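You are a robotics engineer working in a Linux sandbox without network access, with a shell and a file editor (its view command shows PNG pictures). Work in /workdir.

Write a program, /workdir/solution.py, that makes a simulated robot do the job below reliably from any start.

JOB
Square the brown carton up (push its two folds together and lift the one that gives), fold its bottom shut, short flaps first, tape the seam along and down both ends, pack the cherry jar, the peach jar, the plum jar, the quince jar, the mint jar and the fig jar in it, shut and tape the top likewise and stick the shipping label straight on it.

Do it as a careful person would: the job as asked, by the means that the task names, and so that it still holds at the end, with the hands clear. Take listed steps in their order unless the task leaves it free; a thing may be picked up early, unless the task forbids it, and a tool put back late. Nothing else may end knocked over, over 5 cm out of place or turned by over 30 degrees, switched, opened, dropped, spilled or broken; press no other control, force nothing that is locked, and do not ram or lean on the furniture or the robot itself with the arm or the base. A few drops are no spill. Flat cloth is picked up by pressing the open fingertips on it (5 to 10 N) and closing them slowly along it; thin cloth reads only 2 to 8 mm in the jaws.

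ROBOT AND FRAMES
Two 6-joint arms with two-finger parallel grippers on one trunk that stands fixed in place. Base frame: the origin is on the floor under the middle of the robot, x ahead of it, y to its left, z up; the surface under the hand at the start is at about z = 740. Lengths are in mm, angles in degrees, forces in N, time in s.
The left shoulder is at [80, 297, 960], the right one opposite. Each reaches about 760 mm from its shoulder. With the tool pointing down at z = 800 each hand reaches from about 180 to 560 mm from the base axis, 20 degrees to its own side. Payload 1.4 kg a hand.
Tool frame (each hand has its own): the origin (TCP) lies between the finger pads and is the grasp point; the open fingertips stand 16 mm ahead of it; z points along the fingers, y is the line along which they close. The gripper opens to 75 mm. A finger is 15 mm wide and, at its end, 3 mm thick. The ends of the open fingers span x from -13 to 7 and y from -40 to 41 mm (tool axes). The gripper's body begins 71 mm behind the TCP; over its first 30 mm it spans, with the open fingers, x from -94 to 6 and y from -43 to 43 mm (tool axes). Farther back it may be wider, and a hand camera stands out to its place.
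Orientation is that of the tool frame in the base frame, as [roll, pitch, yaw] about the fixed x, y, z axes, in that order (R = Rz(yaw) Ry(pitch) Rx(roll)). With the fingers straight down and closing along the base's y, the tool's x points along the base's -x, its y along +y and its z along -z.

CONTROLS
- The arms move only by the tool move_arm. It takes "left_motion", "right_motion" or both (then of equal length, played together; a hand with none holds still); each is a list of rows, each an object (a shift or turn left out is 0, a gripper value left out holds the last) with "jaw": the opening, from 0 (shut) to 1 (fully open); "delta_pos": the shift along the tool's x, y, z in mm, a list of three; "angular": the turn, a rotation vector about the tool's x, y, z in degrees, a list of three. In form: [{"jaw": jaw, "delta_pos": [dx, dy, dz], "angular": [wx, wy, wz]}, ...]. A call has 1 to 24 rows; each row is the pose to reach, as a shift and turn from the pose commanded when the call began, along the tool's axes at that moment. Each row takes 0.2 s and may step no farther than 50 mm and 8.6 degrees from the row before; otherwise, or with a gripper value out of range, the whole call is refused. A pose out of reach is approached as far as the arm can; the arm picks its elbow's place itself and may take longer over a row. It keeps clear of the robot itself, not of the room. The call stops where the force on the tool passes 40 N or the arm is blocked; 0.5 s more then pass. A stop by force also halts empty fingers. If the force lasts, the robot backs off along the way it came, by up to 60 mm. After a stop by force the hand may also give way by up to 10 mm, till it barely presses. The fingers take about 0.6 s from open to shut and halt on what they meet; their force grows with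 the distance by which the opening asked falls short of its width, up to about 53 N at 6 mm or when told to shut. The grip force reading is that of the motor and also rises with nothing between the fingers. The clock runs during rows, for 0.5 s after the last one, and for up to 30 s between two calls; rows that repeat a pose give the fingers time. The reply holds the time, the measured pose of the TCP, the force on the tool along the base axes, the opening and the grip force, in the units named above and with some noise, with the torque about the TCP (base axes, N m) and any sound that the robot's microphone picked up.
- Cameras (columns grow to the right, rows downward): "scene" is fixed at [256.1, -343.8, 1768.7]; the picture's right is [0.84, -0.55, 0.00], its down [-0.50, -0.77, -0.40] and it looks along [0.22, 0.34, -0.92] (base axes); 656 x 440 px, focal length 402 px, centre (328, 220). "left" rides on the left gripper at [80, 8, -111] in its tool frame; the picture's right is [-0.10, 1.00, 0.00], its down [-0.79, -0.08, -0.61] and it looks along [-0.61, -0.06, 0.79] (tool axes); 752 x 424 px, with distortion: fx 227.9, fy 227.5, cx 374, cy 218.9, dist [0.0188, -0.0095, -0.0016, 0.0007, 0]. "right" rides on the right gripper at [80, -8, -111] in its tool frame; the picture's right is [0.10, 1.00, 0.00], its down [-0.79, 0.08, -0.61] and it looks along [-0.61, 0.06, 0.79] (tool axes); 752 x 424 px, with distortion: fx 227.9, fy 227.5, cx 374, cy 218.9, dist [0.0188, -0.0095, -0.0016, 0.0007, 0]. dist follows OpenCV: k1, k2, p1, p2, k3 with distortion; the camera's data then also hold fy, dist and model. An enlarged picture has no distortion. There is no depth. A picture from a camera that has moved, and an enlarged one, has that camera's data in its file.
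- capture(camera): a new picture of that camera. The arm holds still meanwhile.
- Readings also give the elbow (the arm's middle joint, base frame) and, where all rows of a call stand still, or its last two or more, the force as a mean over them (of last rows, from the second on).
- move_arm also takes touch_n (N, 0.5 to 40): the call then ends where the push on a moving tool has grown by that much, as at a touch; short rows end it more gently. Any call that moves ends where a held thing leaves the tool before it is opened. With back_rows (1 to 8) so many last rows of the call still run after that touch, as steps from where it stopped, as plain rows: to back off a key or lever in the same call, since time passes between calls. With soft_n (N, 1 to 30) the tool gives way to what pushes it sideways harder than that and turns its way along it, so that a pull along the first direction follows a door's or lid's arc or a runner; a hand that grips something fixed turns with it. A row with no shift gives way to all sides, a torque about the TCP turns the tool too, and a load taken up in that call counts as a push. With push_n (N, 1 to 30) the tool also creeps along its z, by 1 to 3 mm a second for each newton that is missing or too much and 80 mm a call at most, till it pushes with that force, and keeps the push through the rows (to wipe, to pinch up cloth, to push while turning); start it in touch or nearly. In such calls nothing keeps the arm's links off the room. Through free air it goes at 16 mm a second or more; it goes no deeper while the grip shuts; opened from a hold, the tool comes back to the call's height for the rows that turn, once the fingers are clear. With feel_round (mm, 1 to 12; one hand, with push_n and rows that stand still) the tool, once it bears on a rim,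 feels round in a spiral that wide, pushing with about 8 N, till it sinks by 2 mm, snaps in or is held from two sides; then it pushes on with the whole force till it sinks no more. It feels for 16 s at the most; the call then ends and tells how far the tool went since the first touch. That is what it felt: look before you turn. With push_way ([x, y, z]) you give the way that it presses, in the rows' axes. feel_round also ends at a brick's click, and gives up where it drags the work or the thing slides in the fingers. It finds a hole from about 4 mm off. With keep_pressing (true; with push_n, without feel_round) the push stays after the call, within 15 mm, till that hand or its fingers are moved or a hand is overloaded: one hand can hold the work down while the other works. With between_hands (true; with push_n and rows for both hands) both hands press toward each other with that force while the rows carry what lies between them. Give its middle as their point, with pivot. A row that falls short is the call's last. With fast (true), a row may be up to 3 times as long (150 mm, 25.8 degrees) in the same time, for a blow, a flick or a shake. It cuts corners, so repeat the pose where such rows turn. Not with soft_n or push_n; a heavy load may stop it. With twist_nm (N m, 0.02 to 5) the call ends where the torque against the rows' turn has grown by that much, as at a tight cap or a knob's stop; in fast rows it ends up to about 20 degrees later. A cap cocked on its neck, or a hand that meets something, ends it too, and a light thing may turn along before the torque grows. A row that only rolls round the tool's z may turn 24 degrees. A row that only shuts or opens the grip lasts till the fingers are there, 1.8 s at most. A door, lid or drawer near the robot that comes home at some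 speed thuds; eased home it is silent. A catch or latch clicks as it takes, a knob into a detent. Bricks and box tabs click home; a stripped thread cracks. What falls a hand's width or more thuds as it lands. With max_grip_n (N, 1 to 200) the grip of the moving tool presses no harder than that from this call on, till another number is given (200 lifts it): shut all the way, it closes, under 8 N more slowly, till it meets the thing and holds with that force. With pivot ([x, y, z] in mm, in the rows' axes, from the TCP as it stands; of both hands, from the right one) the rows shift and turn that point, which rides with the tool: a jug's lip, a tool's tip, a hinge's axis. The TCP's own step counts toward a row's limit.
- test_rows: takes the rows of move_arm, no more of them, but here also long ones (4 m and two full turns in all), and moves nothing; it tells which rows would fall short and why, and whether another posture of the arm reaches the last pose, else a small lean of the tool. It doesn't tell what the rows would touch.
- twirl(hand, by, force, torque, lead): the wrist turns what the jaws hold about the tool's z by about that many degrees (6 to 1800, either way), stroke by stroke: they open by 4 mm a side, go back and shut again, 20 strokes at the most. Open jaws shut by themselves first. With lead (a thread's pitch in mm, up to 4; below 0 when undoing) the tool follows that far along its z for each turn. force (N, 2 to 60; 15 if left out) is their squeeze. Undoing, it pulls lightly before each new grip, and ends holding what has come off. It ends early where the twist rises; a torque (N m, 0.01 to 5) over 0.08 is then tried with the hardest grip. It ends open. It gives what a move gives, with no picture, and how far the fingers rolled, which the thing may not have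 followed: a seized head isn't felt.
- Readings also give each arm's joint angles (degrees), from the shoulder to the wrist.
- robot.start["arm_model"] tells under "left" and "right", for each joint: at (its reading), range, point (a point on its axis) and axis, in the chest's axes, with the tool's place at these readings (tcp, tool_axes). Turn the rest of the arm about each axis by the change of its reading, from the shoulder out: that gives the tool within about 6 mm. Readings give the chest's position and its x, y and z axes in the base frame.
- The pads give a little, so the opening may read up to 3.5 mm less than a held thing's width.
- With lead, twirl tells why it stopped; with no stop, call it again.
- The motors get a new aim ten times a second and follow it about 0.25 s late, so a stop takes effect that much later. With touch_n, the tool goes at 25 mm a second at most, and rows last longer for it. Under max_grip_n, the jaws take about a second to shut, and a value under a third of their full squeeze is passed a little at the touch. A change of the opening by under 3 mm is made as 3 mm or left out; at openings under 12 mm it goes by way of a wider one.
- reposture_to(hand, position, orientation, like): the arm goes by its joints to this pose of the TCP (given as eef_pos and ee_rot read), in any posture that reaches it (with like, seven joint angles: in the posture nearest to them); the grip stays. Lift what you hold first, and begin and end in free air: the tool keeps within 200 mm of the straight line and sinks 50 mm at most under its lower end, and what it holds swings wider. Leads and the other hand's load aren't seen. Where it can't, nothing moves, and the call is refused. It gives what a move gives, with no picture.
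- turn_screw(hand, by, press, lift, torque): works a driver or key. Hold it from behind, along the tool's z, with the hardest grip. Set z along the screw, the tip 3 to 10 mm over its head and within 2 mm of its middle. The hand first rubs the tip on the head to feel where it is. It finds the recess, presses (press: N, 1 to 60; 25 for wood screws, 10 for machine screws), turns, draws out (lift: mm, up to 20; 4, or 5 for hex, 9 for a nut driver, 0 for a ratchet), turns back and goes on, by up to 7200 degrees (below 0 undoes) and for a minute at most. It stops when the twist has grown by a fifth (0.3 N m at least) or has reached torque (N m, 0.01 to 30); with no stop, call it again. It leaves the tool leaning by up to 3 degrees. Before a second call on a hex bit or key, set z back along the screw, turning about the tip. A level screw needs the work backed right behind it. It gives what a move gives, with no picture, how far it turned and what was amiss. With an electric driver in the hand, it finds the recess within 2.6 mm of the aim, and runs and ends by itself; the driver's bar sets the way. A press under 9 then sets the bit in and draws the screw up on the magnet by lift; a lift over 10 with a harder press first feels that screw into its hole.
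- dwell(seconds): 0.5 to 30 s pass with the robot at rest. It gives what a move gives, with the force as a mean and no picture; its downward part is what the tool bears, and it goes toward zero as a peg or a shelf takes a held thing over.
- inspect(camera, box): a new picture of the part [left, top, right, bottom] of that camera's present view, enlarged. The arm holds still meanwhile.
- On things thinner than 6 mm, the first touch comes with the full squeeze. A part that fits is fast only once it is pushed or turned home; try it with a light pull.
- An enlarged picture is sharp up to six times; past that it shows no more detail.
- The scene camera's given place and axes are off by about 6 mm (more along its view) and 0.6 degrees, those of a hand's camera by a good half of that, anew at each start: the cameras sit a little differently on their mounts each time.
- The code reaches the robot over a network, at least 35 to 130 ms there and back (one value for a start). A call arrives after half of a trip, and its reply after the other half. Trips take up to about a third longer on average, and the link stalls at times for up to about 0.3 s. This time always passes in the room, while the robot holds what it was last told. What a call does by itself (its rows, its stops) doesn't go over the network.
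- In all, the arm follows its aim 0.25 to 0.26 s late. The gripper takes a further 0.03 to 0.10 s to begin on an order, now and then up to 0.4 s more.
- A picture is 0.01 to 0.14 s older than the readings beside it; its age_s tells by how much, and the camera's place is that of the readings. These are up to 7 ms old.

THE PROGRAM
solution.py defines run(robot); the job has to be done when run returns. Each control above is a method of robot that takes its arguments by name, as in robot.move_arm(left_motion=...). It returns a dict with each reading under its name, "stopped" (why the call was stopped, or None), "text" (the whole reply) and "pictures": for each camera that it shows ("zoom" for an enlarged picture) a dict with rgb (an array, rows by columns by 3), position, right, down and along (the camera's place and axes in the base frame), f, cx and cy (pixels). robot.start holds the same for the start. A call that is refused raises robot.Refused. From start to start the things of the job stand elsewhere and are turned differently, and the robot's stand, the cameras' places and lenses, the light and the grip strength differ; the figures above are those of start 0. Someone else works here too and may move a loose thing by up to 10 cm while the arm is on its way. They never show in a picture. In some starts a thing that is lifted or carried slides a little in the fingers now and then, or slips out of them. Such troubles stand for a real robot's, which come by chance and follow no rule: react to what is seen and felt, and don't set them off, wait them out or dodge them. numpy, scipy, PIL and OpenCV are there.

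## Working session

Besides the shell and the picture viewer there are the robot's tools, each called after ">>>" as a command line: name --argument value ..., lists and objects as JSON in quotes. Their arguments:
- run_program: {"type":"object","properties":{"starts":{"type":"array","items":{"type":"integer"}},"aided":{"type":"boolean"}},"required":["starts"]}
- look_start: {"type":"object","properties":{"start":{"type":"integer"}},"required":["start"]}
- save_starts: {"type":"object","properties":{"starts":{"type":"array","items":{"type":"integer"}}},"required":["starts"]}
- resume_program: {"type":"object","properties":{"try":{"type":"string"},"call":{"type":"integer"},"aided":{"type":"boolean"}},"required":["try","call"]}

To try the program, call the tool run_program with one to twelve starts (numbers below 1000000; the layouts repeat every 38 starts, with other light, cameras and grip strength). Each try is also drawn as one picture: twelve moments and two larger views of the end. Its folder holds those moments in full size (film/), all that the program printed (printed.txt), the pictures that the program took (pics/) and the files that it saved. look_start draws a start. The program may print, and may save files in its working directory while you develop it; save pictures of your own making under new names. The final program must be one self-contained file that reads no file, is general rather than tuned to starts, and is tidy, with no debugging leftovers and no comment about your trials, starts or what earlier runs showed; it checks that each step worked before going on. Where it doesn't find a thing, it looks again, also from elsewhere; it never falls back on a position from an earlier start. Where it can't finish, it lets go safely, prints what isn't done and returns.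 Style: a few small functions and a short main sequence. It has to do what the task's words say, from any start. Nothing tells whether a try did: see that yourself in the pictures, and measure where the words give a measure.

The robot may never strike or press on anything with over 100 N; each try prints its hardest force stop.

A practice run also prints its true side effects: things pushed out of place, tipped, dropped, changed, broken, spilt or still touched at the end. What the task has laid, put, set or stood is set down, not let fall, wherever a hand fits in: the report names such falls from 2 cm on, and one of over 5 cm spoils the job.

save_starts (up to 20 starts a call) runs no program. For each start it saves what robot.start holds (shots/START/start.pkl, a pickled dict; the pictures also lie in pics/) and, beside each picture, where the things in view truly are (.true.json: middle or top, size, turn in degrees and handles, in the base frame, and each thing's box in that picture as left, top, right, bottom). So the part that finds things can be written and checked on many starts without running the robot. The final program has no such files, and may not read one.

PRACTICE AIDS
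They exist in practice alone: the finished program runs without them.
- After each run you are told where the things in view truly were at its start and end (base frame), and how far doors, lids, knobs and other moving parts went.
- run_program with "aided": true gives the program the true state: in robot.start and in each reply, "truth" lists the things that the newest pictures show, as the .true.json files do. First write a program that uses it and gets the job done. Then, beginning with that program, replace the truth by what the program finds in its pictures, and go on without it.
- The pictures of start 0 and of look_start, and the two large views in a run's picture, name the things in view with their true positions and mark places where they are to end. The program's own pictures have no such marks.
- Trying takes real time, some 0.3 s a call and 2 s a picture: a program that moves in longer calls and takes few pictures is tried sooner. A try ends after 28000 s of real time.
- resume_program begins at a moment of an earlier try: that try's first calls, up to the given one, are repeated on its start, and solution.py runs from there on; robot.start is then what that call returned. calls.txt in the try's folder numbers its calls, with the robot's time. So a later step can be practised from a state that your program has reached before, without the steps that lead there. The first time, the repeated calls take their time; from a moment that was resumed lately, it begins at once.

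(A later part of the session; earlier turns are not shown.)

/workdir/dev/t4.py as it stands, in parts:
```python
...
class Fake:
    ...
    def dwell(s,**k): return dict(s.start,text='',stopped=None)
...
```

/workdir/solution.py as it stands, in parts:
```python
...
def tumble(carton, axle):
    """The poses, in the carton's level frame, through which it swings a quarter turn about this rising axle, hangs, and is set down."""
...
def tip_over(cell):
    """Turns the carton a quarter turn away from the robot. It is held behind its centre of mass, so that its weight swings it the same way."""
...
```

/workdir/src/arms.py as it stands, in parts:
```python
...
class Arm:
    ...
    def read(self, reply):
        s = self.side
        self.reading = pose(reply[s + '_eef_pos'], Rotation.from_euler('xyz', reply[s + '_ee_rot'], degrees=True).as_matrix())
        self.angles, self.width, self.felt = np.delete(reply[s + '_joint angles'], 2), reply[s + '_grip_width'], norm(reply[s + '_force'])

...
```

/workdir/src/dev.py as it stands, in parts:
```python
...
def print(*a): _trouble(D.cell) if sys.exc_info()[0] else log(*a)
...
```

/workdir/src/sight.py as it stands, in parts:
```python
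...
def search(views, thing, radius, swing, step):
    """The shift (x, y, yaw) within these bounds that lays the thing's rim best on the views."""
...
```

```bash
cd /workdir/runs && ls -d *_start15 *_start53; for d in $(ls -d 12[0-4]_start* ); do echo "## $d $(grep -o 'edge [0-9]*' $d/log.txt)"; awk '/^== 7/{p=1;next} /^== 8/{p=0} p' $d/log.txt | cut -c1-150 | grep -E 'shift|  at|TROUBLE|s7'; done 2>/dev/null | head -230
```

```text
099_start15
100_start15
103_start15
104_start15
105_start15
107_start15
108_start15
119_start53
## 120_start50 
## 121_start50 
## 122_start61 edge 186
 shift hug lr [474 -36 -36] to [475 -40 -15] ease 18
 shift hug lr [478 -39 -14] to [395 0 -2] ease 9
 shift hug lr [371 1 -4] to [415 30 0] ease 10
 [389] s7 est [390 28 -2 92 0 0 0 0] sup [0.97, 0.78, 0.89] true [393 30 787] az -2 up 1.00 btf:1 bw:93 ftf:0 lbf:90 ltf:-0 lw:87 rtf:0
## 122_start62 edge 290
 shift hug lr [425 18 -32] to [445 20 -8] ease 17
 shift hug lr [446 17 -6] to [400 20 -5] ease 9
 shift hug lr [373 20 -4] to [425 20 -2] ease 20
 shift hug lr [426 17 -2] to [415 30 0] ease 14
 [420] s7 est [384 24 -0 91 0 0 0 0] sup [0.88, 0.88, 0.9] true [385 31 787] az 1 up 1.00 btf:1 bw:92 fbf:90 ftf:-1 ltf:0 lw:88 rtf:0
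## 122_start63 edge 282
 shift hug lr [398 -2 -32] to [445 0 -8] ease 19
 shift hug lr [442 -2 -8] to [400 20 -5] ease 10
 shift hug lr [372 19 -6] to [430 20 -5] ease 18
 shift hug lr [430 13 -4] to [415 30 0] ease 14
 [397] s7 est [385 24 -3 92 0 0 0 0] sup [0.91, 0.84, 0.88] true [393 33 787] az -2 up 1.00 btf:1 bw:92 ftf:-0 lbf:90 ltf:1 lw:88 rtf:-0
## 122_start64 edge 202
 shift hug lr [473 -42 -33] to [475 -40 -15] ease 18
 shift hug lr [478 -41 -14] to [395 0 -2] ease 9
 shift hug lr [371 4 -3] to [415 30 0] ease 13
 [376] s7 est [386 29 -3 93 0 0 0 0] sup [0.0, 0.83, 0.9] true [373 29 787] az -2 up 1.00 btf:1 bw:92 ftf:-0 lbf:90 ltf:0 lw:88 rtf:0
## 122_start65 edge 292
 shift hug lr [420 23 -33] to [445 20 -8] ease 17
 shift hug lr [445 18 -8] to [400 30 0] ease 9
 shift hug lr [378 27 1] to [430 30 0] ease 18
 shift hug lr [431 25 -0] to [415 30 0] ease 14
 [402] s7 est [387 24 -1 91 0 0 0 0] sup [0.95, 0.99, 0.91] true [393 27 787] az -1 up 1.00 btf:1 bw:92 ftf:-1 lbf:90 ltf:0 lw:88 rtf:0
## 122_start66 edge 189
 shift hug lr [480 -39 -31] to [480 -40 -15] ease 19
 shift hug lr [483 -39 -13] to [395 0 -2] ease 9
 shift hug lr [340 2 2] to [425 -20 0] ease 15
 shift hug lr [424 -19 3] to [415 30 0] ease 14
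 shift hug lr [461 41 7] to [415 30 0] ease 14
 [401] s7 est [389 30 3 92 0 0 0 0] sup [0.68, 0.0, 0.88] true [395 34 787] az 5 up 1.00 btf:0 bw:92 fbf:90 ftf:-0 ltf:1 lw:88 rtf:1
## 122_start67 edge 236
 shift hug lr [466 -43 -33] to [475 -40 -15] ease 18
 shift hug lr [479 -40 -14] to [400 0 -2] ease 9
 shift hug lr [374 1 -3] to [415 30 0] ease 14
 [408] s7 est [386 27 -0 91 0 0 0 0] sup [0.95, 0.88, 0.88] true [390 31 787] az 0 up 1.00 btf:1 bw:92 fbf:90 ftf:-1 ltf:0 lw:88 rtf:-0
## 122_start68 edge 245
 shift hug lr [458 -47 -35] to [470 -50 -12] ease 19
 shift hug lr [473 -49 -9] to [395 0 -2] ease 9
 shift hug lr [361 3 2] to [425 -20 0] ease 18
 shift hug lr [424 -21 4] to [415 30 0] ease 14
 [396] s7 est [380 27 3 91 0 0 0 0] sup [0.94, 0.85, 0.9] true [383 32 787] az 4 up 1.00 btf:1 bw:92 fbf:90 ftf:-0 ltf:0 lw:88 rtf:0
## 122_start69 edge 258
 shift hug lr [471 -48 -36] to [485 -50 -18] ease 18
 shift hug lr [487 -51 -14] to [395 0 -2] ease 9
 shift hug lr [365 1 -2] to [415 30 0] ease 8
 [448] s7 est [377 27 1 92 0 0 0 0] sup [0.95, 0.0, 0.92] true [366 35 787] az 2 up 1.00 btf:1 bw:92 fbf:90 ftf:-0 ltf:0 lw:88 rtf:0
## 122_start70 edge 282
 shift hug lr [407 4 -28] to [445 0 -8] ease 19
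 shift hug lr [444 -1 -6] to [400 20 -5] ease 10
 shift hug lr [375 22 -4] to [425 20 -2] ease 20
 shift hug lr [427 15 -1] to [415 30 0] ease 14
 [415] s7 est [389 27 -1 93 0 0 0 0] sup [0.88, 0.74, 0.89] true [397 29 787] az -0 up 1.00 btf:1 bw:92 ftf:-0 lbf:90 ltf:0 lw:88 rtf:0
## 122_start71 edge 293
 shift hug lr [427 -3 -32] to [445 0 -8] ease 18
 shift hug lr [447 -2 -5] to [400 30 0] ease 9
 shift hug lr [370 28 2] to [430 30 0] ease 18
 shift hug lr [426 25 3] to [415 30 0] ease 14
 [409] s7 est [378 28 1 92 0 0 0 0] sup [0.82, 0.76, 0.0] true [377 33 787] az 2 up 1.00 btf:1 bw:93 fbf:90 ftf:-1 ltf:0 lw:87 rtf:0
## 122_start72 edge 295
 shift hug lr [421 -1 -32] to [445 0 -8] ease 19
 shift hug lr [444 -0 -4] to [400 30 0] ease 9
 shift hug lr [367 30 5] to [430 20 0] ease 18
 shift hug lr [431 17 4] to [415 30 0] ease 14
 [429] s7 est [373 28 5 91 0 0 0 0] sup [0.95, 0.7, 0.91] true [378 30 787] az 5 up 1.00 btf:1 bw:92 fbf:90 ftf:-0 ltf:1 lw:88 rtf:1
## 123_start73 edge 291
 shift hug lr [432 20 -30] to [445 20 -8] ease 19
 shift hug lr [445 17 -6] to [400 30 0] ease 9
 shift hug lr [369 29 -1] to [425 30 -2] ease 20
 shift hug lr [426 24 -1] to [415 30 0] ease 14
 shift hug lr [383 29 -3] to [425 30 -2] ease 19
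 shift hug lr [422 26 1] to [400 30 0] ease 9
 [439] s7 est [364 57 7 91 0 0 0 0] sup [0.0, 0.74, 0.87] true [368 66 787] az 8 up 1.00 btf:1 bw:92 fbf:90 ftf:1 ltf:1 lw:88 rtf:0
## 123_start74 edge 240
 shift hug lr [461 -46 -34] to [470 -50 -12] ease 19
 shift hug lr [476 -53 -12] to [395 0 -2] ease 9
 shift hug lr [351 1 -3] to [425 0 -2] ease 19
 shift hug lr [425 -2 -5] to [415 30 0] ease 14
 [375] s7 est [386 27 -4 92 0 0 0 0] sup [0.9, 0.88, 0.91] true [389 26 787] az -4 up 1.00 btf:0 bw:92 ftf:-0 lbf:90 ltf:1 lw:88 rtf:-0
## 123_start75 edge 241
 shift hug lr [468 -49 -35] to [470 -50 -12] ease 19
 shift hug lr [470 -49 -11] to [395 0 -2] ease 9
 shift hug lr [369 1 -2] to [415 30 0] ease 10
 [383] s7 est [389 28 1 92 0 0 0 0] sup [0.94, 0.0, 0.93] true [397 34 787] az 2 up 1.00 btf:1 bw:92 fbf:90 ftf:-0 ltf:0 lw:88 rtf:-0
## 123_start76 edge 243
 shift hug lr [465 -46 -34] to [475 -40 -15] ease 18
 shift hug lr [477 -41 -13] to [395 0 -2] ease 9
 shift hug lr [365 0 -1] to [425 -20 0] ease 18
 shift hug lr [426 -25 -0] to [415 30 0] ease 14
 [413] s7 est [381 29 0 92 0 0 0 0] sup [0.88, 0.85, 0.88] true [380 32 787] az 2 up 1.00 btf:1 bw:92 fbf:90 ftf:0 ltf:0 lw:88 rtf:0
## 123_start77 edge 334
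## 123_start78 edge 285
 shift hug lr [415 15 -35] to [445 10 -8] ease 19
 shift hug lr [443 7 -6] to [400 20 -5] ease 10
 shift hug lr [369 20 -2] to [425 20 -2] ease 20
 shift hug lr [426 13 -0] to [415 30 0] ease 14
 [442] s7 est [381 26 1 93 0 0 0 0] sup [0.84, 0.75, 0.85] true [392 31 787] az 2 up 1.00 btf:0 bw:93 fbf:90 ftf:0 ltf:1 lw:87 rtf:-0
## 123_start79 edge 244
## 123_start80 edge 289
 shift hug lr [414 10 -36] to [445 10 -8] ease 19
 shift hug lr [445 8 -9] to [400 20 -5] ease 10
 shift hug lr [373 21 -7] to [430 20 -5] ease 18
 shift hug lr [432 15 -7] to [415 30 0] ease 14
 [402] s7 est [361 31 -1 92 0 0 0 0] sup [0.86, 0.88, 0.9] true [363 26 787] az -0 up 1.00 btf:1 bw:92 fbf:90 ftf:-1 ltf:0 lw:88 rtf:0
## 123_start81 edge 292
 shift hug lr [428 19 -33] to [445 20 -8] ease 16
 shift hug lr [445 17 -5] to [400 30 0] ease 9
 shift hug lr [374 26 -1] to [425 30 -2] ease 20
 shift hug lr [426 25 -1] to [415 30 0] ease 14
 [395] s7 est [381 24 -3 91 0 0 0 0] sup [0.9, 0.74, 0.89] true [387 31 787] az -2 up 1.00 btf:1 bw:92 ftf:-0 lbf:90 ltf:0 lw:88 rtf:0
## 123_start82 edge 205
 shift hug lr [469 -43 -34] to [475 -40 -15] ease 18
 shift hug lr [474 -37 -13] to [395 0 -2] ease 9
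 shift hug lr [371 1 -2] to [415 30 0] ease 12
 [364] s7 est [386 31 -2 93 0 0 0 0] sup [0.0, 0.0, 0.89] true [371 32 787] az -1 up 1.00 btf:1 bw:93 ftf:-0 lbf:90 ltf:-0 lw:87 rtf:0
## 123_start83 edge 181
 shift hug lr [475 -46 -31] to [450 -50 -8] ease 19
TROUBLE 3 the carton was moved confirm:1162 < hug:1456 < bring:1532 < tip_over:1561 < turn_over:1577
 shift hug lr [474 -48 -31] to [450 -50 -8] ease 19
 shift hug lr [451 -51 -7] to [395 0 -2] ease 9
 shift hug lr [370 0 -3] to [415 30 0] ease 12
 [468] s7 est [392 25 -2 92 0 0 0 0] sup [0.95, 0.84, 0.9] true [401 27 787] az -1 up 1.00 btf:1 bw:92 ftf:-1 lbf:90 ltf:0 lw:88 rtf:0
## 123_start84 edge 190
 shift hug lr [478 -34 -29] to [485 -30 -18] ease 19
 shift hug lr [486 -31 -16] to [395 0 -2] ease 9
TROUBLE 1 the carton was moved confirm:1162 < hug:1456 < tip_over:1569 < turn_over:1577
 shift hug lr [486 -32 -16] to [395 0 -2] ease 9
 shift hug lr [371 4 0] to [425 -20 0] ease 18
 shift hug lr [424 -22 0] to [415 30 0] ease 14
 [420] s7 est [387 28 1 92 0 0 0 0] sup [0.81, 0.86, 0.87] true [385 26 787] az 2 up 1.00 btf:1 bw:93 fbf:90 ftf:-0 ltf:0 lw:87 rtf:0
## 124_start63 edge 281
## 124_start71 edge 292
## 124_start77 edge 335
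## 124_start79 edge 238
```

```bash
cd /workdir/runs && python3 - <<'E'
import glob,re,collections
E=collections.defaultdict(list)
for f in sorted(glob.glob('*_start*/log.txt')):
    t=open(f).read(); m=re.search(r'edge (\d+)',t); s=int(re.search(r'start(\d+)',f)[1])
    if m: E[s%38].append(int(m[1]))
print({k:v[-3:] for k,v in sorted(E.items())})
hi=[k for k,v in E.items() if v[-1]>298]
for f in sorted(glob.glob('1*_start*/log.txt')):
    s=int(re.search(r'start(\d+)',f)[1]); t=open(f).read()
    if s%38 in hi and '== 7' in t:
        part=t[t.index('== 7'):].split('== 8')[0]
        print('##',f,s%38,E[s%38][-1]); print('\n'.join(l[:130] for l in part.split('\n') if re.search('== 7|shift|TROUBLE|s7',l)))
E
```

```text
{0: [242, 241, 243], 1: [335, 334, 335], 2: [285, 283, 285], 3: [236, 244, 238], 4: [290, 286, 289], 5: [285, 285, 292], 6: [207, 197, 205], 7: [180, 180, 181], 8: [193, 192, 190], 9: [295, 292, 295], 10: [195, 190], 11: [242, 245, 241], 12: [187, 187, 187], 13: [275, 271], 14: [238, 238], 15: [285, 285, 285], 16: [328, 328, 324], 17: [237], 18: [197, 197, 200], 19: [185, 188, 188], 20: [150, 153, 153], 21: [180], 22: [152, 152, 150], 23: [187, 186], 24: [290, 290], 25: [285, 282, 281], 26: [200, 203, 202], 27: [287, 292], 28: [188, 189], 29: [237, 236], 30: [245, 245], 31: [252, 255, 258], 32: [286, 282, 282], 33: [300, 293, 292], 34: [294, 295], 35: [290, 291], 36: [240, 240, 240], 37: [234, 232, 241]}
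## 109_start1/log.txt 1 335
== 7 turn_over call 354 t 690
 shift hug lr [468 -32 -35] to [475 -30 -15] ease 18
 shift hug lr [477 -30 -13] to [430 30 0] ease 2
 shift hug lr [400 30 2] to [465 30 2] ease 18
 shift hug lr [465 26 4] to [440 30 0] ease 7
 [411] s7 est [405 27 0 92 0 0 0 0] sup [0.88, 0.84, 0.86] true [409 29 787] az 1 up 1.00 btf:1 bw:92 ftf:-0 lbf:90 ltf:0 lw:88 rt
## 109_start16/log.txt 16 324
== 7 turn_over call 388 t 713
 shift hug lr [468 -33 -34] to [475 -30 -15] ease 18
 shift hug lr [477 -30 -14] to [425 30 0] ease 3
 shift hug lr [393 29 1] to [455 20 0] ease 18
 shift hug lr [455 14 2] to [440 30 -5] ease 8
 [448] s7 est [400 30 -6 93 0 0 0 0] sup [0.81, 0.74, 0.88] true [417 37 787] az -5 up 1.00 btf:0 bw:93 ftf:-0 lbf:90 ltf:0 lw:87 
```

```bash
cd /workdir && cmp solution.py src/final_125.txt && cat > src/snap91.py <<'E'
import cv2, numpy as np
def run(robot):
    s = robot.start
    print({k: s[k] for k in s if k.endswith(('pos', 'force', 'rot'))})
    for k in range(2):
        r = robot.inspect(camera='scene', box=[230, 130, 500, 330])
        cv2.imwrite(f'z{k}.jpg', r['pictures']['zoom']['rgb'][:, :, ::-1])
        print([(t['name'][13:], t.get('centre')) for t in r.get('truth', []) if 'carton' in t['name']])
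        if not k:
            for cam in ('left', 'right'):
                cv2.imwrite(f'{cam}.jpg', robot.capture(camera=cam)['pictures'][cam]['rgb'][:, :, ::-1])
            robot.dwell(seconds=1.0)
E
cp src/snap91.py solution.py
```

```text
(no output)
```

>>> resume_program --try "125_start91" --call 378 --aided true

```text
start 91: the program ran to its end; ended at 745 s after 5 calls; force stops 0; side effects: post carton is still touched; post carton back is still touched; picture: runs/126_start91/film.png
truly, at the start (base frame, mm): brown carton middle [404.0, 42.0, 742.0], turned -84.0 degrees; cherry jar middle [593.0, 381.0, 770.0], turned 110.0 degrees; brown carton inside top [365.0, 38.0, 818.0], turned -84.0 degrees; peach jar middle [570.0, 285.0, 770.0], turned -22.0 degrees; plum jar middle [393.0, 305.0, 770.0], turned -81.0 degrees; quince jar middle [348.0, 219.0, 770.0], turned 65.0 degrees; mint jar middle [695.0, 333.0, 770.0], turned 49.0 degrees; fig jar middle [499.0, 450.0, 770.0], turned 166.0 degrees; shipping label middle [567.0, -471.0, 815.0], turned -93.0 degrees; brown carton front bottom flap middle [321.0, 34.0, 742.0], turned to 0.0 degrees (shut 90.0, open 0.0); brown carton left bottom flap middle [321.0, 69.0, 748.0], turned to 0.0 degrees (shut 90.0, open 0.0); brown carton back bottom flap middle [336.0, -115.0, 751.0], turned to 0.0 degrees (shut 90.0, open 0.0); brown carton left wall middle [400.0, 77.0, 748.0], turned to 2.0 degrees (shut 90.0, open 0.0); brown carton back wall middle [419.0, -107.0, 751.0], turned to 178.0 degrees (shut 90.0, open 0.0); brown carton left top flap middle [480.0, 85.0, 748.0], turned to 0.0 degrees (shut 90.0, open 0.0); brown carton front top flap middle [487.0, 51.0,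 742.0], turned to 0.0 degrees (shut 90.0, open 0.0)
truly, at the end (base frame, mm): brown carton middle [404.0, 101.0, 903.0], turned 172.0 degrees; cherry jar middle [410.0, 546.0, 770.0], turned -148.0 degrees; brown carton inside top [427.0, 23.0, 934.0], turned 172.0 degrees; peach jar middle [421.0, 477.0, 770.0], turned -54.0 degrees; plum jar middle [348.0, 428.0, 770.0], turned -132.0 degrees; quince jar middle [345.0, 595.0, 770.0], turned -141.0 degrees; mint jar middle [345.0, 497.0, 770.0], turned 138.0 degrees; fig jar middle [471.0, 413.0, 770.0], turned 117.0 degrees; shipping label middle [567.0, -471.0, 815.0], turned -93.0 degrees; brown carton back wall middle [387.0, -51.0, 915.0], turned to 92.5 degrees (shut 90.0, open 0.0); brown carton back bottom flap middle [424.0, -15.0, 944.0], turned to 90.1 degrees (shut 90.0, open 0.0); brown carton front bottom flap middle [434.0, 62.0, 936.0], turned to 90.3 degrees (shut 90.0, open 0.0); brown carton front top flap middle [343.0, 103.0, 846.0], turned to -0.6 degrees (shut 90.0, open 0.0); brown carton back top flap middle [326.0, -49.0, 858.0], turned to 0.6 degrees (shut 90.0, open 0.0); brown carton right bottom flap middle [376.0, 29.0, 991.0], turned to 90.2 degrees (shut 90.0, open 0.0); brown carton right wall middle [320.0, 35.0, 991.0], turned to 87.5 degrees (shut 90.0, open 0.0)
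truly, parts that move: brown carton front bottom flap turns from 90 (shut) to 0 (open) degrees: 0 at the start, 0 to 90.4 on the way, 90.3 at the end; brown carton left bottom flap turns from 90 (shut) to 0 (open) degrees: 0 at the start, 0 to 152.9 on the way, 92.1 at the end; brown carton back bottom flap turns from 90 (shut) to 0 (open) degrees: 0 at the start, -41.6 to 90.4 on the way, 90.1 at the end; brown carton left wall turns from 90 (shut) to 0 (open) degrees: 2 at the start, 2 to 135 on the way, 87.5 at the end; brown carton back wall turns from 90 (shut) to 0 (open) degrees: 178 at the start, 45 to 178 on the way, 92.5 at the end; brown carton left top flap turns from 90 (shut) to 0 (open) degrees: 0 at the start, -0.8 to 0.4 on the way, -0.7 at the end; brown carton front top flap turns from 90 (shut) to 0 (open) degrees: 0 at the start, -5 to 3.4 on the way, -0.6 at the end; brown carton back top flap turns from 90 (shut) to 0 (open) degrees: 0 at the start, -3.2 to 4.1 on the way, 0.6 at the end
{'left_eef_pos': [375.9, 112.1, 935.9], 'left_ee_rot': [-131.3, 35.1, -178.3], 'left_force': [-5.1, 10.0, -2.1], 'left_grip_force': 36.9, 'right_eef_pos': [368.5, -60.1, 947.9], 'right_ee_rot': [130.9, 10.4, 166.2], 'right_force': [-6.9, -11.8, -1.0], 'right_grip_force': 38.4}
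[('', [406.0, 101.0, 903.0]), ('inside', None), ('back wall', [389.0, -51.0, 915.0]), ('back bottom flap', [426.0, -15.0, 944.0]), ('front bottom flap', [436.0, 62.0, 935.0]), ('front top flap', [344.0, 104.0, 846.0]), ('back top flap', [327.0, -49.0, 858.0]), ('right bottom flap', [379.0, 29.0, 991.0]), ('right wall', [323.0, 35.0, 991.0])]
[('', [404.0, 101.0, 903.0]), ('inside', None), ('back wall', [387.0, -51.0, 915.0]), ('back bottom flap', [424.0, -15.0, 944.0]), ('front bottom flap', [434.0, 62.0, 936.0]), ('front top flap', [343.0, 103.0, 846.0]), ('back top flap', [326.0, -49.0, 858.0]), ('right bottom flap', [376.0, 29.0, 991.0]), ('right wall', [320.0, 35.0, 991.0])]
```

>>> resume_program --try "125_start91" --call 379 --aided true

```text
start 91: the program ran to its end; ended at 750 s after 5 calls; force stops 0; side effects: post carton is still touched; post carton back is still touched; picture: runs/127_start91/film.png
truly, at the start (base frame, mm): brown carton middle [404.0, 42.0, 742.0], turned -84.0 degrees; cherry jar middle [593.0, 381.0, 770.0], turned 110.0 degrees; brown carton inside top [365.0, 38.0, 818.0], turned -84.0 degrees; peach jar middle [570.0, 285.0, 770.0], turned -22.0 degrees; plum jar middle [393.0, 305.0, 770.0], turned -81.0 degrees; quince jar middle [348.0, 219.0, 770.0], turned 65.0 degrees; mint jar middle [695.0, 333.0, 770.0], turned 49.0 degrees; fig jar middle [499.0, 450.0, 770.0], turned 166.0 degrees; shipping label middle [567.0, -471.0, 815.0], turned -93.0 degrees; brown carton front bottom flap middle [321.0, 34.0, 742.0], turned to 0.0 degrees (shut 90.0, open 0.0); brown carton left bottom flap middle [321.0, 69.0, 748.0], turned to 0.0 degrees (shut 90.0, open 0.0); brown carton back bottom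 flap middle [336.0, -115.0, 751.0], turned to 0.0 degrees (shut 90.0, open 0.0); brown carton left wall middle [400.0, 77.0, 748.0], turned to 2.0 degrees (shut 90.0, open 0.0); brown carton back wall middle [419.0, -107.0, 751.0], turned to 178.0 degrees (shut 90.0, open 0.0); brown carton left top flap middle [480.0, 85.0, 748.0], turned to 0.0 degrees (shut 90.0, open 0.0); brown carton front top flap middle [487.0, 51.0, 742.0], turned to 0.0 degrees (shut 90.0, open 0.0)
truly, at the end (base frame, mm): brown carton middle [376.0, 102.0, 904.0], turned 3.0 degrees; cherry jar middle [410.0, 546.0, 770.0], turned -148.0 degrees; peach jar middle [421.0, 477.0, 770.0], turned -54.0 degrees; plum jar middle [348.0, 428.0, 770.0], turned -132.0 degrees; quince jar middle [345.0, 595.0, 770.0], turned -141.0 degrees; mint jar middle [345.0, 497.0, 770.0], turned 138.0 degrees; fig jar middle [471.0, 413.0, 770.0], turned 117.0 degrees; shipping label middle [567.0, -471.0, 815.0], turned -93.0 degrees; brown carton back wall middle [362.0, -50.0, 920.0], turned to 92.5 degrees (shut 90.0, open 0.0); brown carton back bottom flap middle [408.0, -18.0, 901.0], turned to 90.1 degrees (shut 90.0, open 0.0); brown carton front bottom flap middle [414.0, 59.0, 890.0], turned to 90.3 degrees (shut 90.0, open 0.0); brown carton front top flap middle [298.0, 113.0, 934.0], turned to -0.6 degrees (shut 90.0, open 0.0); brown carton back top flap middle [284.0, -40.0, 950.0], turned to 0.6 degrees (shut 90.0, open 0.0); brown carton right wall middle [410.0, 28.0, 1016.0], turned to 87.5 degrees (shut 90.0, open 0.0); brown carton right top flap middle [336.0, 38.0, 1045.0], turned to 0.3 degrees (shut 90.0, open 0.0); brown carton left bottom flap middle [380.0, 21.0, 828.0],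 turned to 90.6 degrees (shut 90.0, open 0.0)
truly, parts that move: brown carton front bottom flap turns from 90 (shut) to 0 (open) degrees: 0 at the start, 0 to 90.3 on the way, 90.3 at the end; brown carton left bottom flap turns from 90 (shut) to 0 (open) degrees: 0 at the start, 0 to 90.6 on the way, 90.6 at the end; brown carton back bottom flap turns from 90 (shut) to 0 (open) degrees: 0 at the start, 0 to 90.1 on the way, 90.1 at the end; brown carton left wall turns from 90 (shut) to 0 (open) degrees: 2 at the start, 2 to 2 on the way, 2 at the end; brown carton back wall turns from 90 (shut) to 0 (open) degrees: 178 at the start, 92.5 to 178 on the way, 92.5 at the end; brown carton left top flap turns from 90 (shut) to 0 (open) degrees: 0 at the start, 0 to 0 on the way, 0 at the end; brown carton front top flap turns from 90 (shut) to 0 (open) degrees: 0 at the start, -0.6 to 0 on the way, -0.6 at the end; brown carton back top flap turns from 90 (shut) to 0 (open) degrees: 0.6 at the start, 0.6 to 0.6 on the way, 0.6 at the end
{'left_eef_pos': [385.1, 111.4, 943.4], 'left_ee_rot': [-137.1, -22.1, 179.9], 'left_force': [-6.7, 9.9, -1.5], 'left_grip_force': 36.9, 'right_eef_pos': [373.7, -62.4, 950.7], 'right_ee_rot': [140.8, -46.9, 164.8], 'right_force': [-10.2, -10.2, 0.2], 'right_grip_force': 38.4}
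[('', [376.0, 102.0, 904.0]), ('inside', None), ('back wall', [362.0, -50.0, 920.0]), ('back bottom flap', [408.0, -18.0, 901.0]), ('front bottom flap', [413.0, 59.0, 890.0]), ('front top flap', [298.0, 113.0, 935.0]), ('back top flap', [284.0, -39.0, 950.0]), ('right bottom flap', [434.0, 21.0, 965.0]), ('right wall', [410.0, 28.0, 1016.0])]
[('', [376.0, 102.0, 904.0]), ('inside', None), ('back wall', [362.0, -50.0, 920.0]), ('back bottom flap', [408.0, -18.0, 901.0]), ('front bottom flap', [414.0, 59.0, 890.0]), ('front top flap', [298.0, 113.0, 934.0]), ('back top flap', [284.0, -40.0, 950.0]), ('right bottom flap', [434.0, 21.0, 966.0]), ('right wall', [410.0, 28.0, 1016.0])]
```

>>> resume_program --try "125_start91" --call 380 --aided true

```text
start 91: the program ran to its end; ended at 753 s after 5 calls; force stops 0; side effects: post carton is still touched; post carton back is still touched; picture: runs/128_start91/film.png
truly, at the start (base frame, mm): brown carton middle [404.0, 42.0, 742.0], turned -84.0 degrees; cherry jar middle [593.0, 381.0, 770.0], turned 110.0 degrees; brown carton inside top [365.0, 38.0, 818.0], turned -84.0 degrees; peach jar middle [570.0, 285.0, 770.0], turned -22.0 degrees; plum jar middle [393.0, 305.0, 770.0], turned -81.0 degrees; quince jar middle [348.0, 219.0, 770.0], turned 65.0 degrees; mint jar middle [695.0, 333.0, 770.0], turned 49.0 degrees; fig jar middle [499.0, 450.0, 770.0], turned 166.0 degrees; shipping label middle [567.0, -471.0, 815.0], turned -93.0 degrees; brown carton front bottom flap middle [321.0, 34.0, 742.0], turned to 0.0 degrees (shut 90.0, open 0.0); brown carton left bottom flap middle [321.0, 69.0, 748.0], turned to 0.0 degrees (shut 90.0, open 0.0); brown carton back bottom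 flap middle [336.0, -115.0, 751.0], turned to 0.0 degrees (shut 90.0, open 0.0); brown carton left wall middle [400.0, 77.0, 748.0], turned to 2.0 degrees (shut 90.0, open 0.0); brown carton back wall middle [419.0, -107.0, 751.0], turned to 178.0 degrees (shut 90.0, open 0.0); brown carton left top flap middle [480.0, 85.0, 748.0], turned to 0.0 degrees (shut 90.0, open 0.0); brown carton front top flap middle [487.0, 51.0, 742.0], turned to 0.0 degrees (shut 90.0, open 0.0)
truly, at the end (base frame, mm): brown carton middle [373.0, 101.0, 861.0], turned -6.0 degrees; cherry jar middle [410.0, 546.0, 770.0], turned -148.0 degrees; peach jar middle [421.0, 477.0, 770.0], turned -54.0 degrees; plum jar middle [348.0, 428.0, 770.0], turned -132.0 degrees; quince jar middle [345.0, 595.0, 770.0], turned -141.0 degrees; mint jar middle [345.0, 497.0, 770.0], turned 138.0 degrees; fig jar middle [471.0, 413.0, 770.0], turned 117.0 degrees; shipping label middle [567.0, -471.0, 815.0], turned -93.0 degrees; brown carton back wall middle [363.0, -52.0, 865.0], turned to 92.5 degrees (shut 90.0, open 0.0); brown carton back bottom flap middle [409.0, -18.0, 851.0], turned to 90.0 degrees (shut 90.0, open 0.0); brown carton front top flap middle [294.0, 107.0, 888.0], turned to -0.6 degrees (shut 90.0, open 0.0); brown carton back top flap middle [284.0, -46.0, 893.0], turned to 0.6 degrees (shut 90.0, open 0.0); brown carton right wall middle [404.0, 20.0, 969.0], turned to 87.5 degrees (shut 90.0, open 0.0); brown carton right top flap middle [329.0, 26.0, 995.0], turned to 0.3 degrees (shut 90.0, open 0.0); brown carton left bottom flap middle [383.0, 25.0, 780.0], turned to 90.6 degrees (shut 90.0, open 0.0); brown carton left wall middle [332.0, 28.0, 757.0], turned to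 87.5 degrees (shut 90.0, open 0.0)
truly, parts that move: brown carton front bottom flap turns from 90 (shut) to 0 (open) degrees: 0 at the start, 0 to 90.3 on the way, 90.3 at the end; brown carton left bottom flap turns from 90 (shut) to 0 (open) degrees: 0 at the start, 0 to 90.6 on the way, 90.6 at the end; brown carton back bottom flap turns from 90 (shut) to 0 (open) degrees: 0 at the start, 0 to 90.1 on the way, 90 at the end; brown carton left wall turns from 90 (shut) to 0 (open) degrees: 2 at the start, 2 to 87.5 on the way, 87.5 at the end; brown carton back wall turns from 90 (shut) to 0 (open) degrees: 178 at the start, 92.5 to 178 on the way, 92.5 at the end; brown carton left top flap turns from 90 (shut) to 0 (open) degrees: 0 at the start, 0 to 0 on the way, 0 at the end; brown carton front top flap turns from 90 (shut) to 0 (open) degrees: 0 at the start, -0.6 to 0 on the way, -0.6 at the end; brown carton back top flap turns from 90 (shut) to 0 (open) degrees: 0.6 at the start, 0.6 to 0.6 on the way, 0.6 at the end
{'left_eef_pos': [381.1, 108.6, 896.1], 'left_ee_rot': [-135.2, -23.6, 179.7], 'left_force': [0.2, 12.4, 6.3], 'left_grip_force': 36.9, 'right_eef_pos': [374.5, -64.7, 896.5], 'right_ee_rot': [140.3, -47.3, 165.3], 'right_force': [-0.9, -15.2, 5.0], 'right_grip_force': 38.4}
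[('', [373.0, 101.0, 861.0]), ('back wall', [364.0, -52.0, 866.0]), ('back bottom flap', [409.0, -17.0, 851.0]), ('front bottom flap', [413.0, 60.0, 846.0]), ('front top flap', [294.0, 107.0, 888.0]), ('back top flap', [284.0, -46.0, 893.0]), ('right bottom flap', [431.0, 18.0, 920.0]), ('right wall', [405.0, 21.0, 969.0]), ('right top flap', [329.0, 27.0, 995.0])]
[('', [373.0, 101.0, 861.0]), ('back wall', [363.0, -52.0, 865.0]), ('back bottom flap', [409.0, -18.0, 851.0]), ('front bottom flap', [413.0, 59.0, 846.0]), ('front top flap', [294.0, 107.0, 888.0]), ('back top flap', [284.0, -46.0, 893.0]), ('right bottom flap', [431.0, 17.0, 919.0]), ('right wall', [404.0, 20.0, 969.0]), ('right top flap', [329.0, 26.0, 995.0])]
```

>>> resume_program --try "125_start91" --call 381 --aided true

```text
start 91: the program ran to its end; ended at 755 s after 5 calls; force stops 0; side effects: post carton back top is still touched; picture: runs/129_start91/film.png
truly, at the start (base frame, mm): brown carton middle [404.0, 42.0, 742.0], turned -84.0 degrees; cherry jar middle [593.0, 381.0, 770.0], turned 110.0 degrees; brown carton inside top [365.0, 38.0, 818.0], turned -84.0 degrees; peach jar middle [570.0, 285.0, 770.0], turned -22.0 degrees; plum jar middle [393.0, 305.0, 770.0], turned -81.0 degrees; quince jar middle [348.0, 219.0, 770.0], turned 65.0 degrees; mint jar middle [695.0, 333.0, 770.0], turned 49.0 degrees; fig jar middle [499.0, 450.0, 770.0], turned 166.0 degrees; shipping label middle [567.0, -471.0, 815.0], turned -93.0 degrees; brown carton front bottom flap middle [321.0, 34.0, 742.0], turned to 0.0 degrees (shut 90.0, open 0.0); brown carton left bottom flap middle [321.0, 69.0, 748.0], turned to 0.0 degrees (shut 90.0, open 0.0); brown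 carton back bottom flap middle [336.0, -115.0, 751.0], turned to 0.0 degrees (shut 90.0, open 0.0); brown carton left wall middle [400.0, 77.0, 748.0], turned to 2.0 degrees (shut 90.0, open 0.0); brown carton back wall middle [419.0, -107.0, 751.0], turned to 178.0 degrees (shut 90.0, open 0.0); brown carton left top flap middle [480.0, 85.0, 748.0], turned to 0.0 degrees (shut 90.0, open 0.0); brown carton front top flap middle [487.0, 51.0, 742.0], turned to 0.0 degrees (shut 90.0, open 0.0)
truly, at the end (base frame, mm): brown carton middle [288.0, 106.0, 861.0], turned -173.0 degrees; cherry jar middle [410.0, 546.0, 770.0], turned -148.0 degrees; brown carton inside top [327.0, 29.0, 872.0], turned -173.0 degrees; peach jar middle [421.0, 477.0, 770.0], turned -54.0 degrees; plum jar middle [348.0, 428.0, 770.0], turned -132.0 degrees; quince jar middle [345.0, 595.0, 770.0], turned -141.0 degrees; mint jar middle [345.0, 497.0, 770.0], turned 138.0 degrees; fig jar middle [471.0, 413.0, 770.0], turned 117.0 degrees; shipping label middle [567.0, -471.0, 815.0], turned -93.0 degrees; brown carton back bottom flap middle [330.0, -10.0, 879.0], turned to 90.0 degrees (shut 90.0, open 0.0); brown carton front bottom flap middle [331.0, 68.0, 876.0], turned to 90.3 degrees (shut 90.0, open 0.0); brown carton back wall middle [288.0, -48.0, 861.0], turned to 92.5 degrees (shut 90.0, open 0.0); brown carton right bottom flap middle [301.0, 24.0, 945.0], turned to 90.0 degrees (shut 90.0, open 0.0); brown carton right wall middle [248.0, 24.0, 965.0], turned to 87.5 degrees (shut 90.0, open 0.0); brown carton back top flap middle [210.0, -47.0, 830.0], turned to 0.6 degrees (shut 90.0, open 0.0); brown carton front top flap middle [210.0, 106.0, 831.0], turned to -0.6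 degrees (shut 90.0, open 0.0)
truly, parts that move: brown carton front bottom flap turns from 90 (shut) to 0 (open) degrees: 0 at the start, 0 to 90.3 on the way, 90.3 at the end; brown carton left bottom flap turns from 90 (shut) to 0 (open) degrees: 0 at the start, 0 to 90.6 on the way, 90.6 at the end; brown carton back bottom flap turns from 90 (shut) to 0 (open) degrees: 0 at the start, 0 to 90.1 on the way, 90 at the end; brown carton left wall turns from 90 (shut) to 0 (open) degrees: 2 at the start, 2 to 87.5 on the way, 87.5 at the end; brown carton back wall turns from 90 (shut) to 0 (open) degrees: 178 at the start, 92.5 to 178 on the way, 92.5 at the end; brown carton left top flap turns from 90 (shut) to 0 (open) degrees: 0 at the start, 0 to 0 on the way, 0 at the end; brown carton front top flap turns from 90 (shut) to 0 (open) degrees: 0 at the start, -0.6 to 0 on the way, -0.6 at the end; brown carton back top flap turns from 90 (shut) to 0 (open) degrees: 0.6 at the start, 0.6 to 0.6 on the way, 0.6 at the end
{'left_eef_pos': [386.9, 113.3, 885.9], 'left_ee_rot': [-135.9, -21.5, 179.4], 'left_force': [-5.3, 1.0, 0.3], 'left_grip_force': 37.0, 'right_eef_pos': [376.6, -65.6, 891.5], 'right_ee_rot': [139.6, -45.8, 165.8], 'right_force': [-5.6, -2.1, 1.8], 'right_grip_force': 38.5}
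[('', [367.0, 104.0, 861.0]), ('back wall', [367.0, -50.0, 861.0]), ('front bottom flap', [410.0, 66.0, 847.0]), ('back bottom flap', [411.0, -12.0, 850.0]), ('back top flap', [286.0, -50.0, 883.0]), ('right bottom flap', [426.0, 23.0, 921.0]), ('front top flap', [286.0, 104.0, 883.0]), ('right wall', [396.0, 23.0, 969.0]), ('left bottom flap', [388.0, 31.0, 779.0])]
[('', [288.0, 106.0, 861.0]), ('inside', None), ('back bottom flap', [330.0, -10.0, 879.0]), ('front bottom flap', [331.0, 68.0, 876.0]), ('back wall', [288.0, -48.0, 861.0]), ('left bottom flap', [354.0, 33.0, 807.0]), ('right bottom flap', [301.0, 24.0, 945.0]), ('right wall', [248.0, 24.0, 965.0]), ('back top flap', [210.0, -47.0, 830.0])]
```

```bash
cd /workdir && cp src/final_125.txt solution.py; cd runs; python3 - <<'E'
import glob,re,hashlib
last=None
for f in sorted(glob.glob('*_start*/solution.py')):
    t=open(f).read()
    m=re.search(r'def tip_over.*?\n\n\n',t,re.S); n=re.search(r'def tumble.*?\n\n\n',t,re.S)
    if m:
        key=[l.strip()[:230] for l in m[0].split('\n') if re.search(r'axle =|axle,.*=|"""',l)]+([l.strip()[:200] for l in n[0].split('\n') if 'range(' in l] if n else [])
        if key!=last: print(f); print('\n'.join('    '+k for k in key)); last=key
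E
```

```text
059_start0/solution.py
    """Turns the carton a quarter turn away from the robot between both hands."""
094_start7/solution.py
    """Turns the carton a quarter turn away from the robot. It is held behind its centre of mass, so that its weight swings it the same way."""
    axle = vec(-30, 0, 0) if lying else vec(-45, 0, -12)
    poses = [raised(resting(held(axle, rot(Y, angle), axle), points), -level(carton)[2, 3]) for angle in range(0, 91, 5)]
096_start12/solution.py
    """Turns the carton a quarter turn away from the robot. It is held behind its centre of mass, so that its weight swings it the same way."""
    axle = vec(-30, 0, 0) if lying else vec(-28, 0, -12)
    poses = [raised(resting(held(axle, rot(Y, angle), axle), points), -level(carton)[2, 3]) for angle in range(0, 91, 5)]
109_start0/solution.py
    """Turns the carton a quarter turn away from the robot. It is held behind its centre of mass, so that its weight swings it the same way."""
    axle = vec(-30, 0, 0) if lying else vec(-32, 0, -6)
    poses = [raised(resting(held(axle, rot(Y, angle), axle), points), -level(carton)[2, 3]) for angle in range(0, 91, 5)]
```

```bash
cd /workdir/runs && python3 - <<'E'
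import glob,re
for f in sorted(glob.glob('*_start*/log.txt')):
    t=open(f).read(); r=int(f[:3])
    if '== 7' in t and 86<=r<=119:
        part=t[t.index('== 7'):].split('== 8')[0]
        sh=re.findall(r'shift hug lr \[(.*?)\] to \[(.*?)\]',part); tr=re.findall(r'TROUBLE \d+ ([a-z ]+?) \w+:',part); s7=re.search(r's7 est \[(\d+ -?\d+)',part)
        if sh: print(f[:-8].replace('_start',' '), ' | '.join(a.split()[0]+'>'+b.split()[0] for a,b in sh), s7 and s7[1], tr or '')
E
sed -n '/== 7/,$p' 108_start25/log.txt | cut -c1-220 | head -14
```

```text
094 7 443>405 | 373>405 374 -3 
095 31 440>405 | 442>405 | 442>405 | 441>405 | 442>405 None 
096 12 483>390 | 370>410 | 425>410 385 4 
096 17 473>390 | 370>410 379 2 
096 7 451>455 | 459>390 None 
099 10 465>475 | 476>395 382 -5 
099 11 469>490 | 491>395 | 375>425 | 425>415 380 29 
099 21 469>450 | 453>395 | 308>425 | 422>415 364 31 
099 23 475>475 | 473>395 | 350>425 | 426>415 386 26 
099 24 470>490 | 495>400 | 383>430 | 431>415 379 25 
099 8 476>480 | 480>395 | 480>395 | 373>415 383 25 ['the carton was moved']
103 11 479>485 | 485>395 | 374>410 370 1 
103 13 458>475 | 473>395 | 373>440 | 441>415 379 25 
103 19 440>430 | 428>395 | 327>425 | 421>415 391 25 
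103 2 457>475 | 475>395 | 379>425 | 426>415 386 25 
108 15 414>440 | 438>395 | 359>425 | 425>415 387 24 
108 19 463>445 | 447>395 | 301>425 | 424>415 388 27 
108 20 397>405 | 407>395 468 2 
108 22 418>410 | 411>395 | 310>410 | 409>410 383 -9 
108 25 418>440 | 437>395 None ['the carton was not found', 'the carton was not found', 'the carton was not found', 'the carton was not found', 'the carton was not found']
108 27 468>475 | 476>400 | 371>430 | 430>400 384 26 
108 36 468>470 | 473>395 | 318>425 | 422>415 391 28 
108 7 470>455 | 455>395 | 370>415 386 29 
109 0 472>475 | 476>395 | 365>425 | 424>415 377 29 
109 1 468>475 | 477>430 | 400>465 | 465>440 405 27 
109 16 468>475 | 477>425 | 393>455 | 455>440 400 30 
109 25 413>445 | 444>400 | 373>430 | 431>415 387 26 
109 28 473>475 | 478>395 | 357>425 | 426>415 382 28 
109 29 459>475 | 478>400 | 369>425 | 425>415 381 26 
109 30 474>475 | 477>395 | 367>425 | 426>415 382 28 
109 33 450>455 | 456>405 | 380>430 | 433>420 393 26 
109 34 440>445 | 443>400 | 367>430 | 430>415 379 26 
109 37 472>475 | 478>395 | 365>425 | 425>415 378 28 
112 40 410>445 | 446>400 | 365>425 | 424>415 379 24 
112 41 471>475 | 476>395 | 365>425 | 425>415 380 27 
112 42 431>445 | 445>400 460 9 
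112 43 421>445 | 445>400 | 377>430 | 434>415 390 26 
112 44 421>445 | 447>400 | 368>425 | 423>415 379 27 
112 46 479>485 | 488>395 | 371>415 384 25 
112 47 426>445 | 445>400 | 373>430 | 429>415 383 27 
112 48 467>475 | 478>395 | 374>425 | 424>415 342 26 
112 49 468>475 | 477>395 | 366>425 | 426>415 382 28 
112 50 480>485 | 489>395 | 488>395 | 369>425 | 427>415 388 29 ['the carton was moved']
== 7 turn_over call 338 t 658
 shift hug lr [418 14 -36] to [440 10 -8] ease 18
 at [437 8 -7] ease 18
 shift hug lr [437 8 -7] to [395 0 -2] ease 10
TROUBLE 1 the carton was not found see_carton:1142 < tip_over:1532 < turn_over:1538
 [372] | l [281 226 1068] off [2 -3 -0] P[-2 1 5] w0.0 | r [279 -231 1069] off [-0 -2 1] P[1 2 -1] w0.0
 [373] tr1 est [379 1 -2 89 90 90 90 90] sup [0.0, 0.0, 0.0] true [288 15 859] az 1 up -0.32 bbf:90 bw:92 fbf:90 ftf:-0 rbf:90 rtf:0 rw:88
TROUBLE 2 the carton was not found see_carton:1142
 [387] | l [282 227 1069] off [2 -2 1] P[-1 0 3] w0.0 | r [279 -230 1069] off [0 -1 1] P[1 2 -0] w0.0
 [388] tr2 est [379 1 -2 89 90 90 90 90] sup [0.0, 0.0, 0.0] true [288 14 859] az 1 up -0.32 bbf:89 bw:92 fbf:90 ftf:-0 rbf:90 rtf:0 rw:88
TROUBLE 3 the carton was not found see_carton:1142
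 [402] | l [280 229 1069] off [1 -0 1] P[-0 -0 2] w0.0 | r [281 -230 1069] off [1 -1 1] P[1 2 -1] w0.0
 [403] tr3 est [379 1 -2 89 90 90 90 90] sup [0.0, 0.0, 0.0] true [287 14 859] az 0 up -0.31 bbf:89 bw:92 fbf:90 ftf:-0 rbf:90 rtf:0 rw:88
TROUBLE 4 the carton was not found see_carton:1142
```

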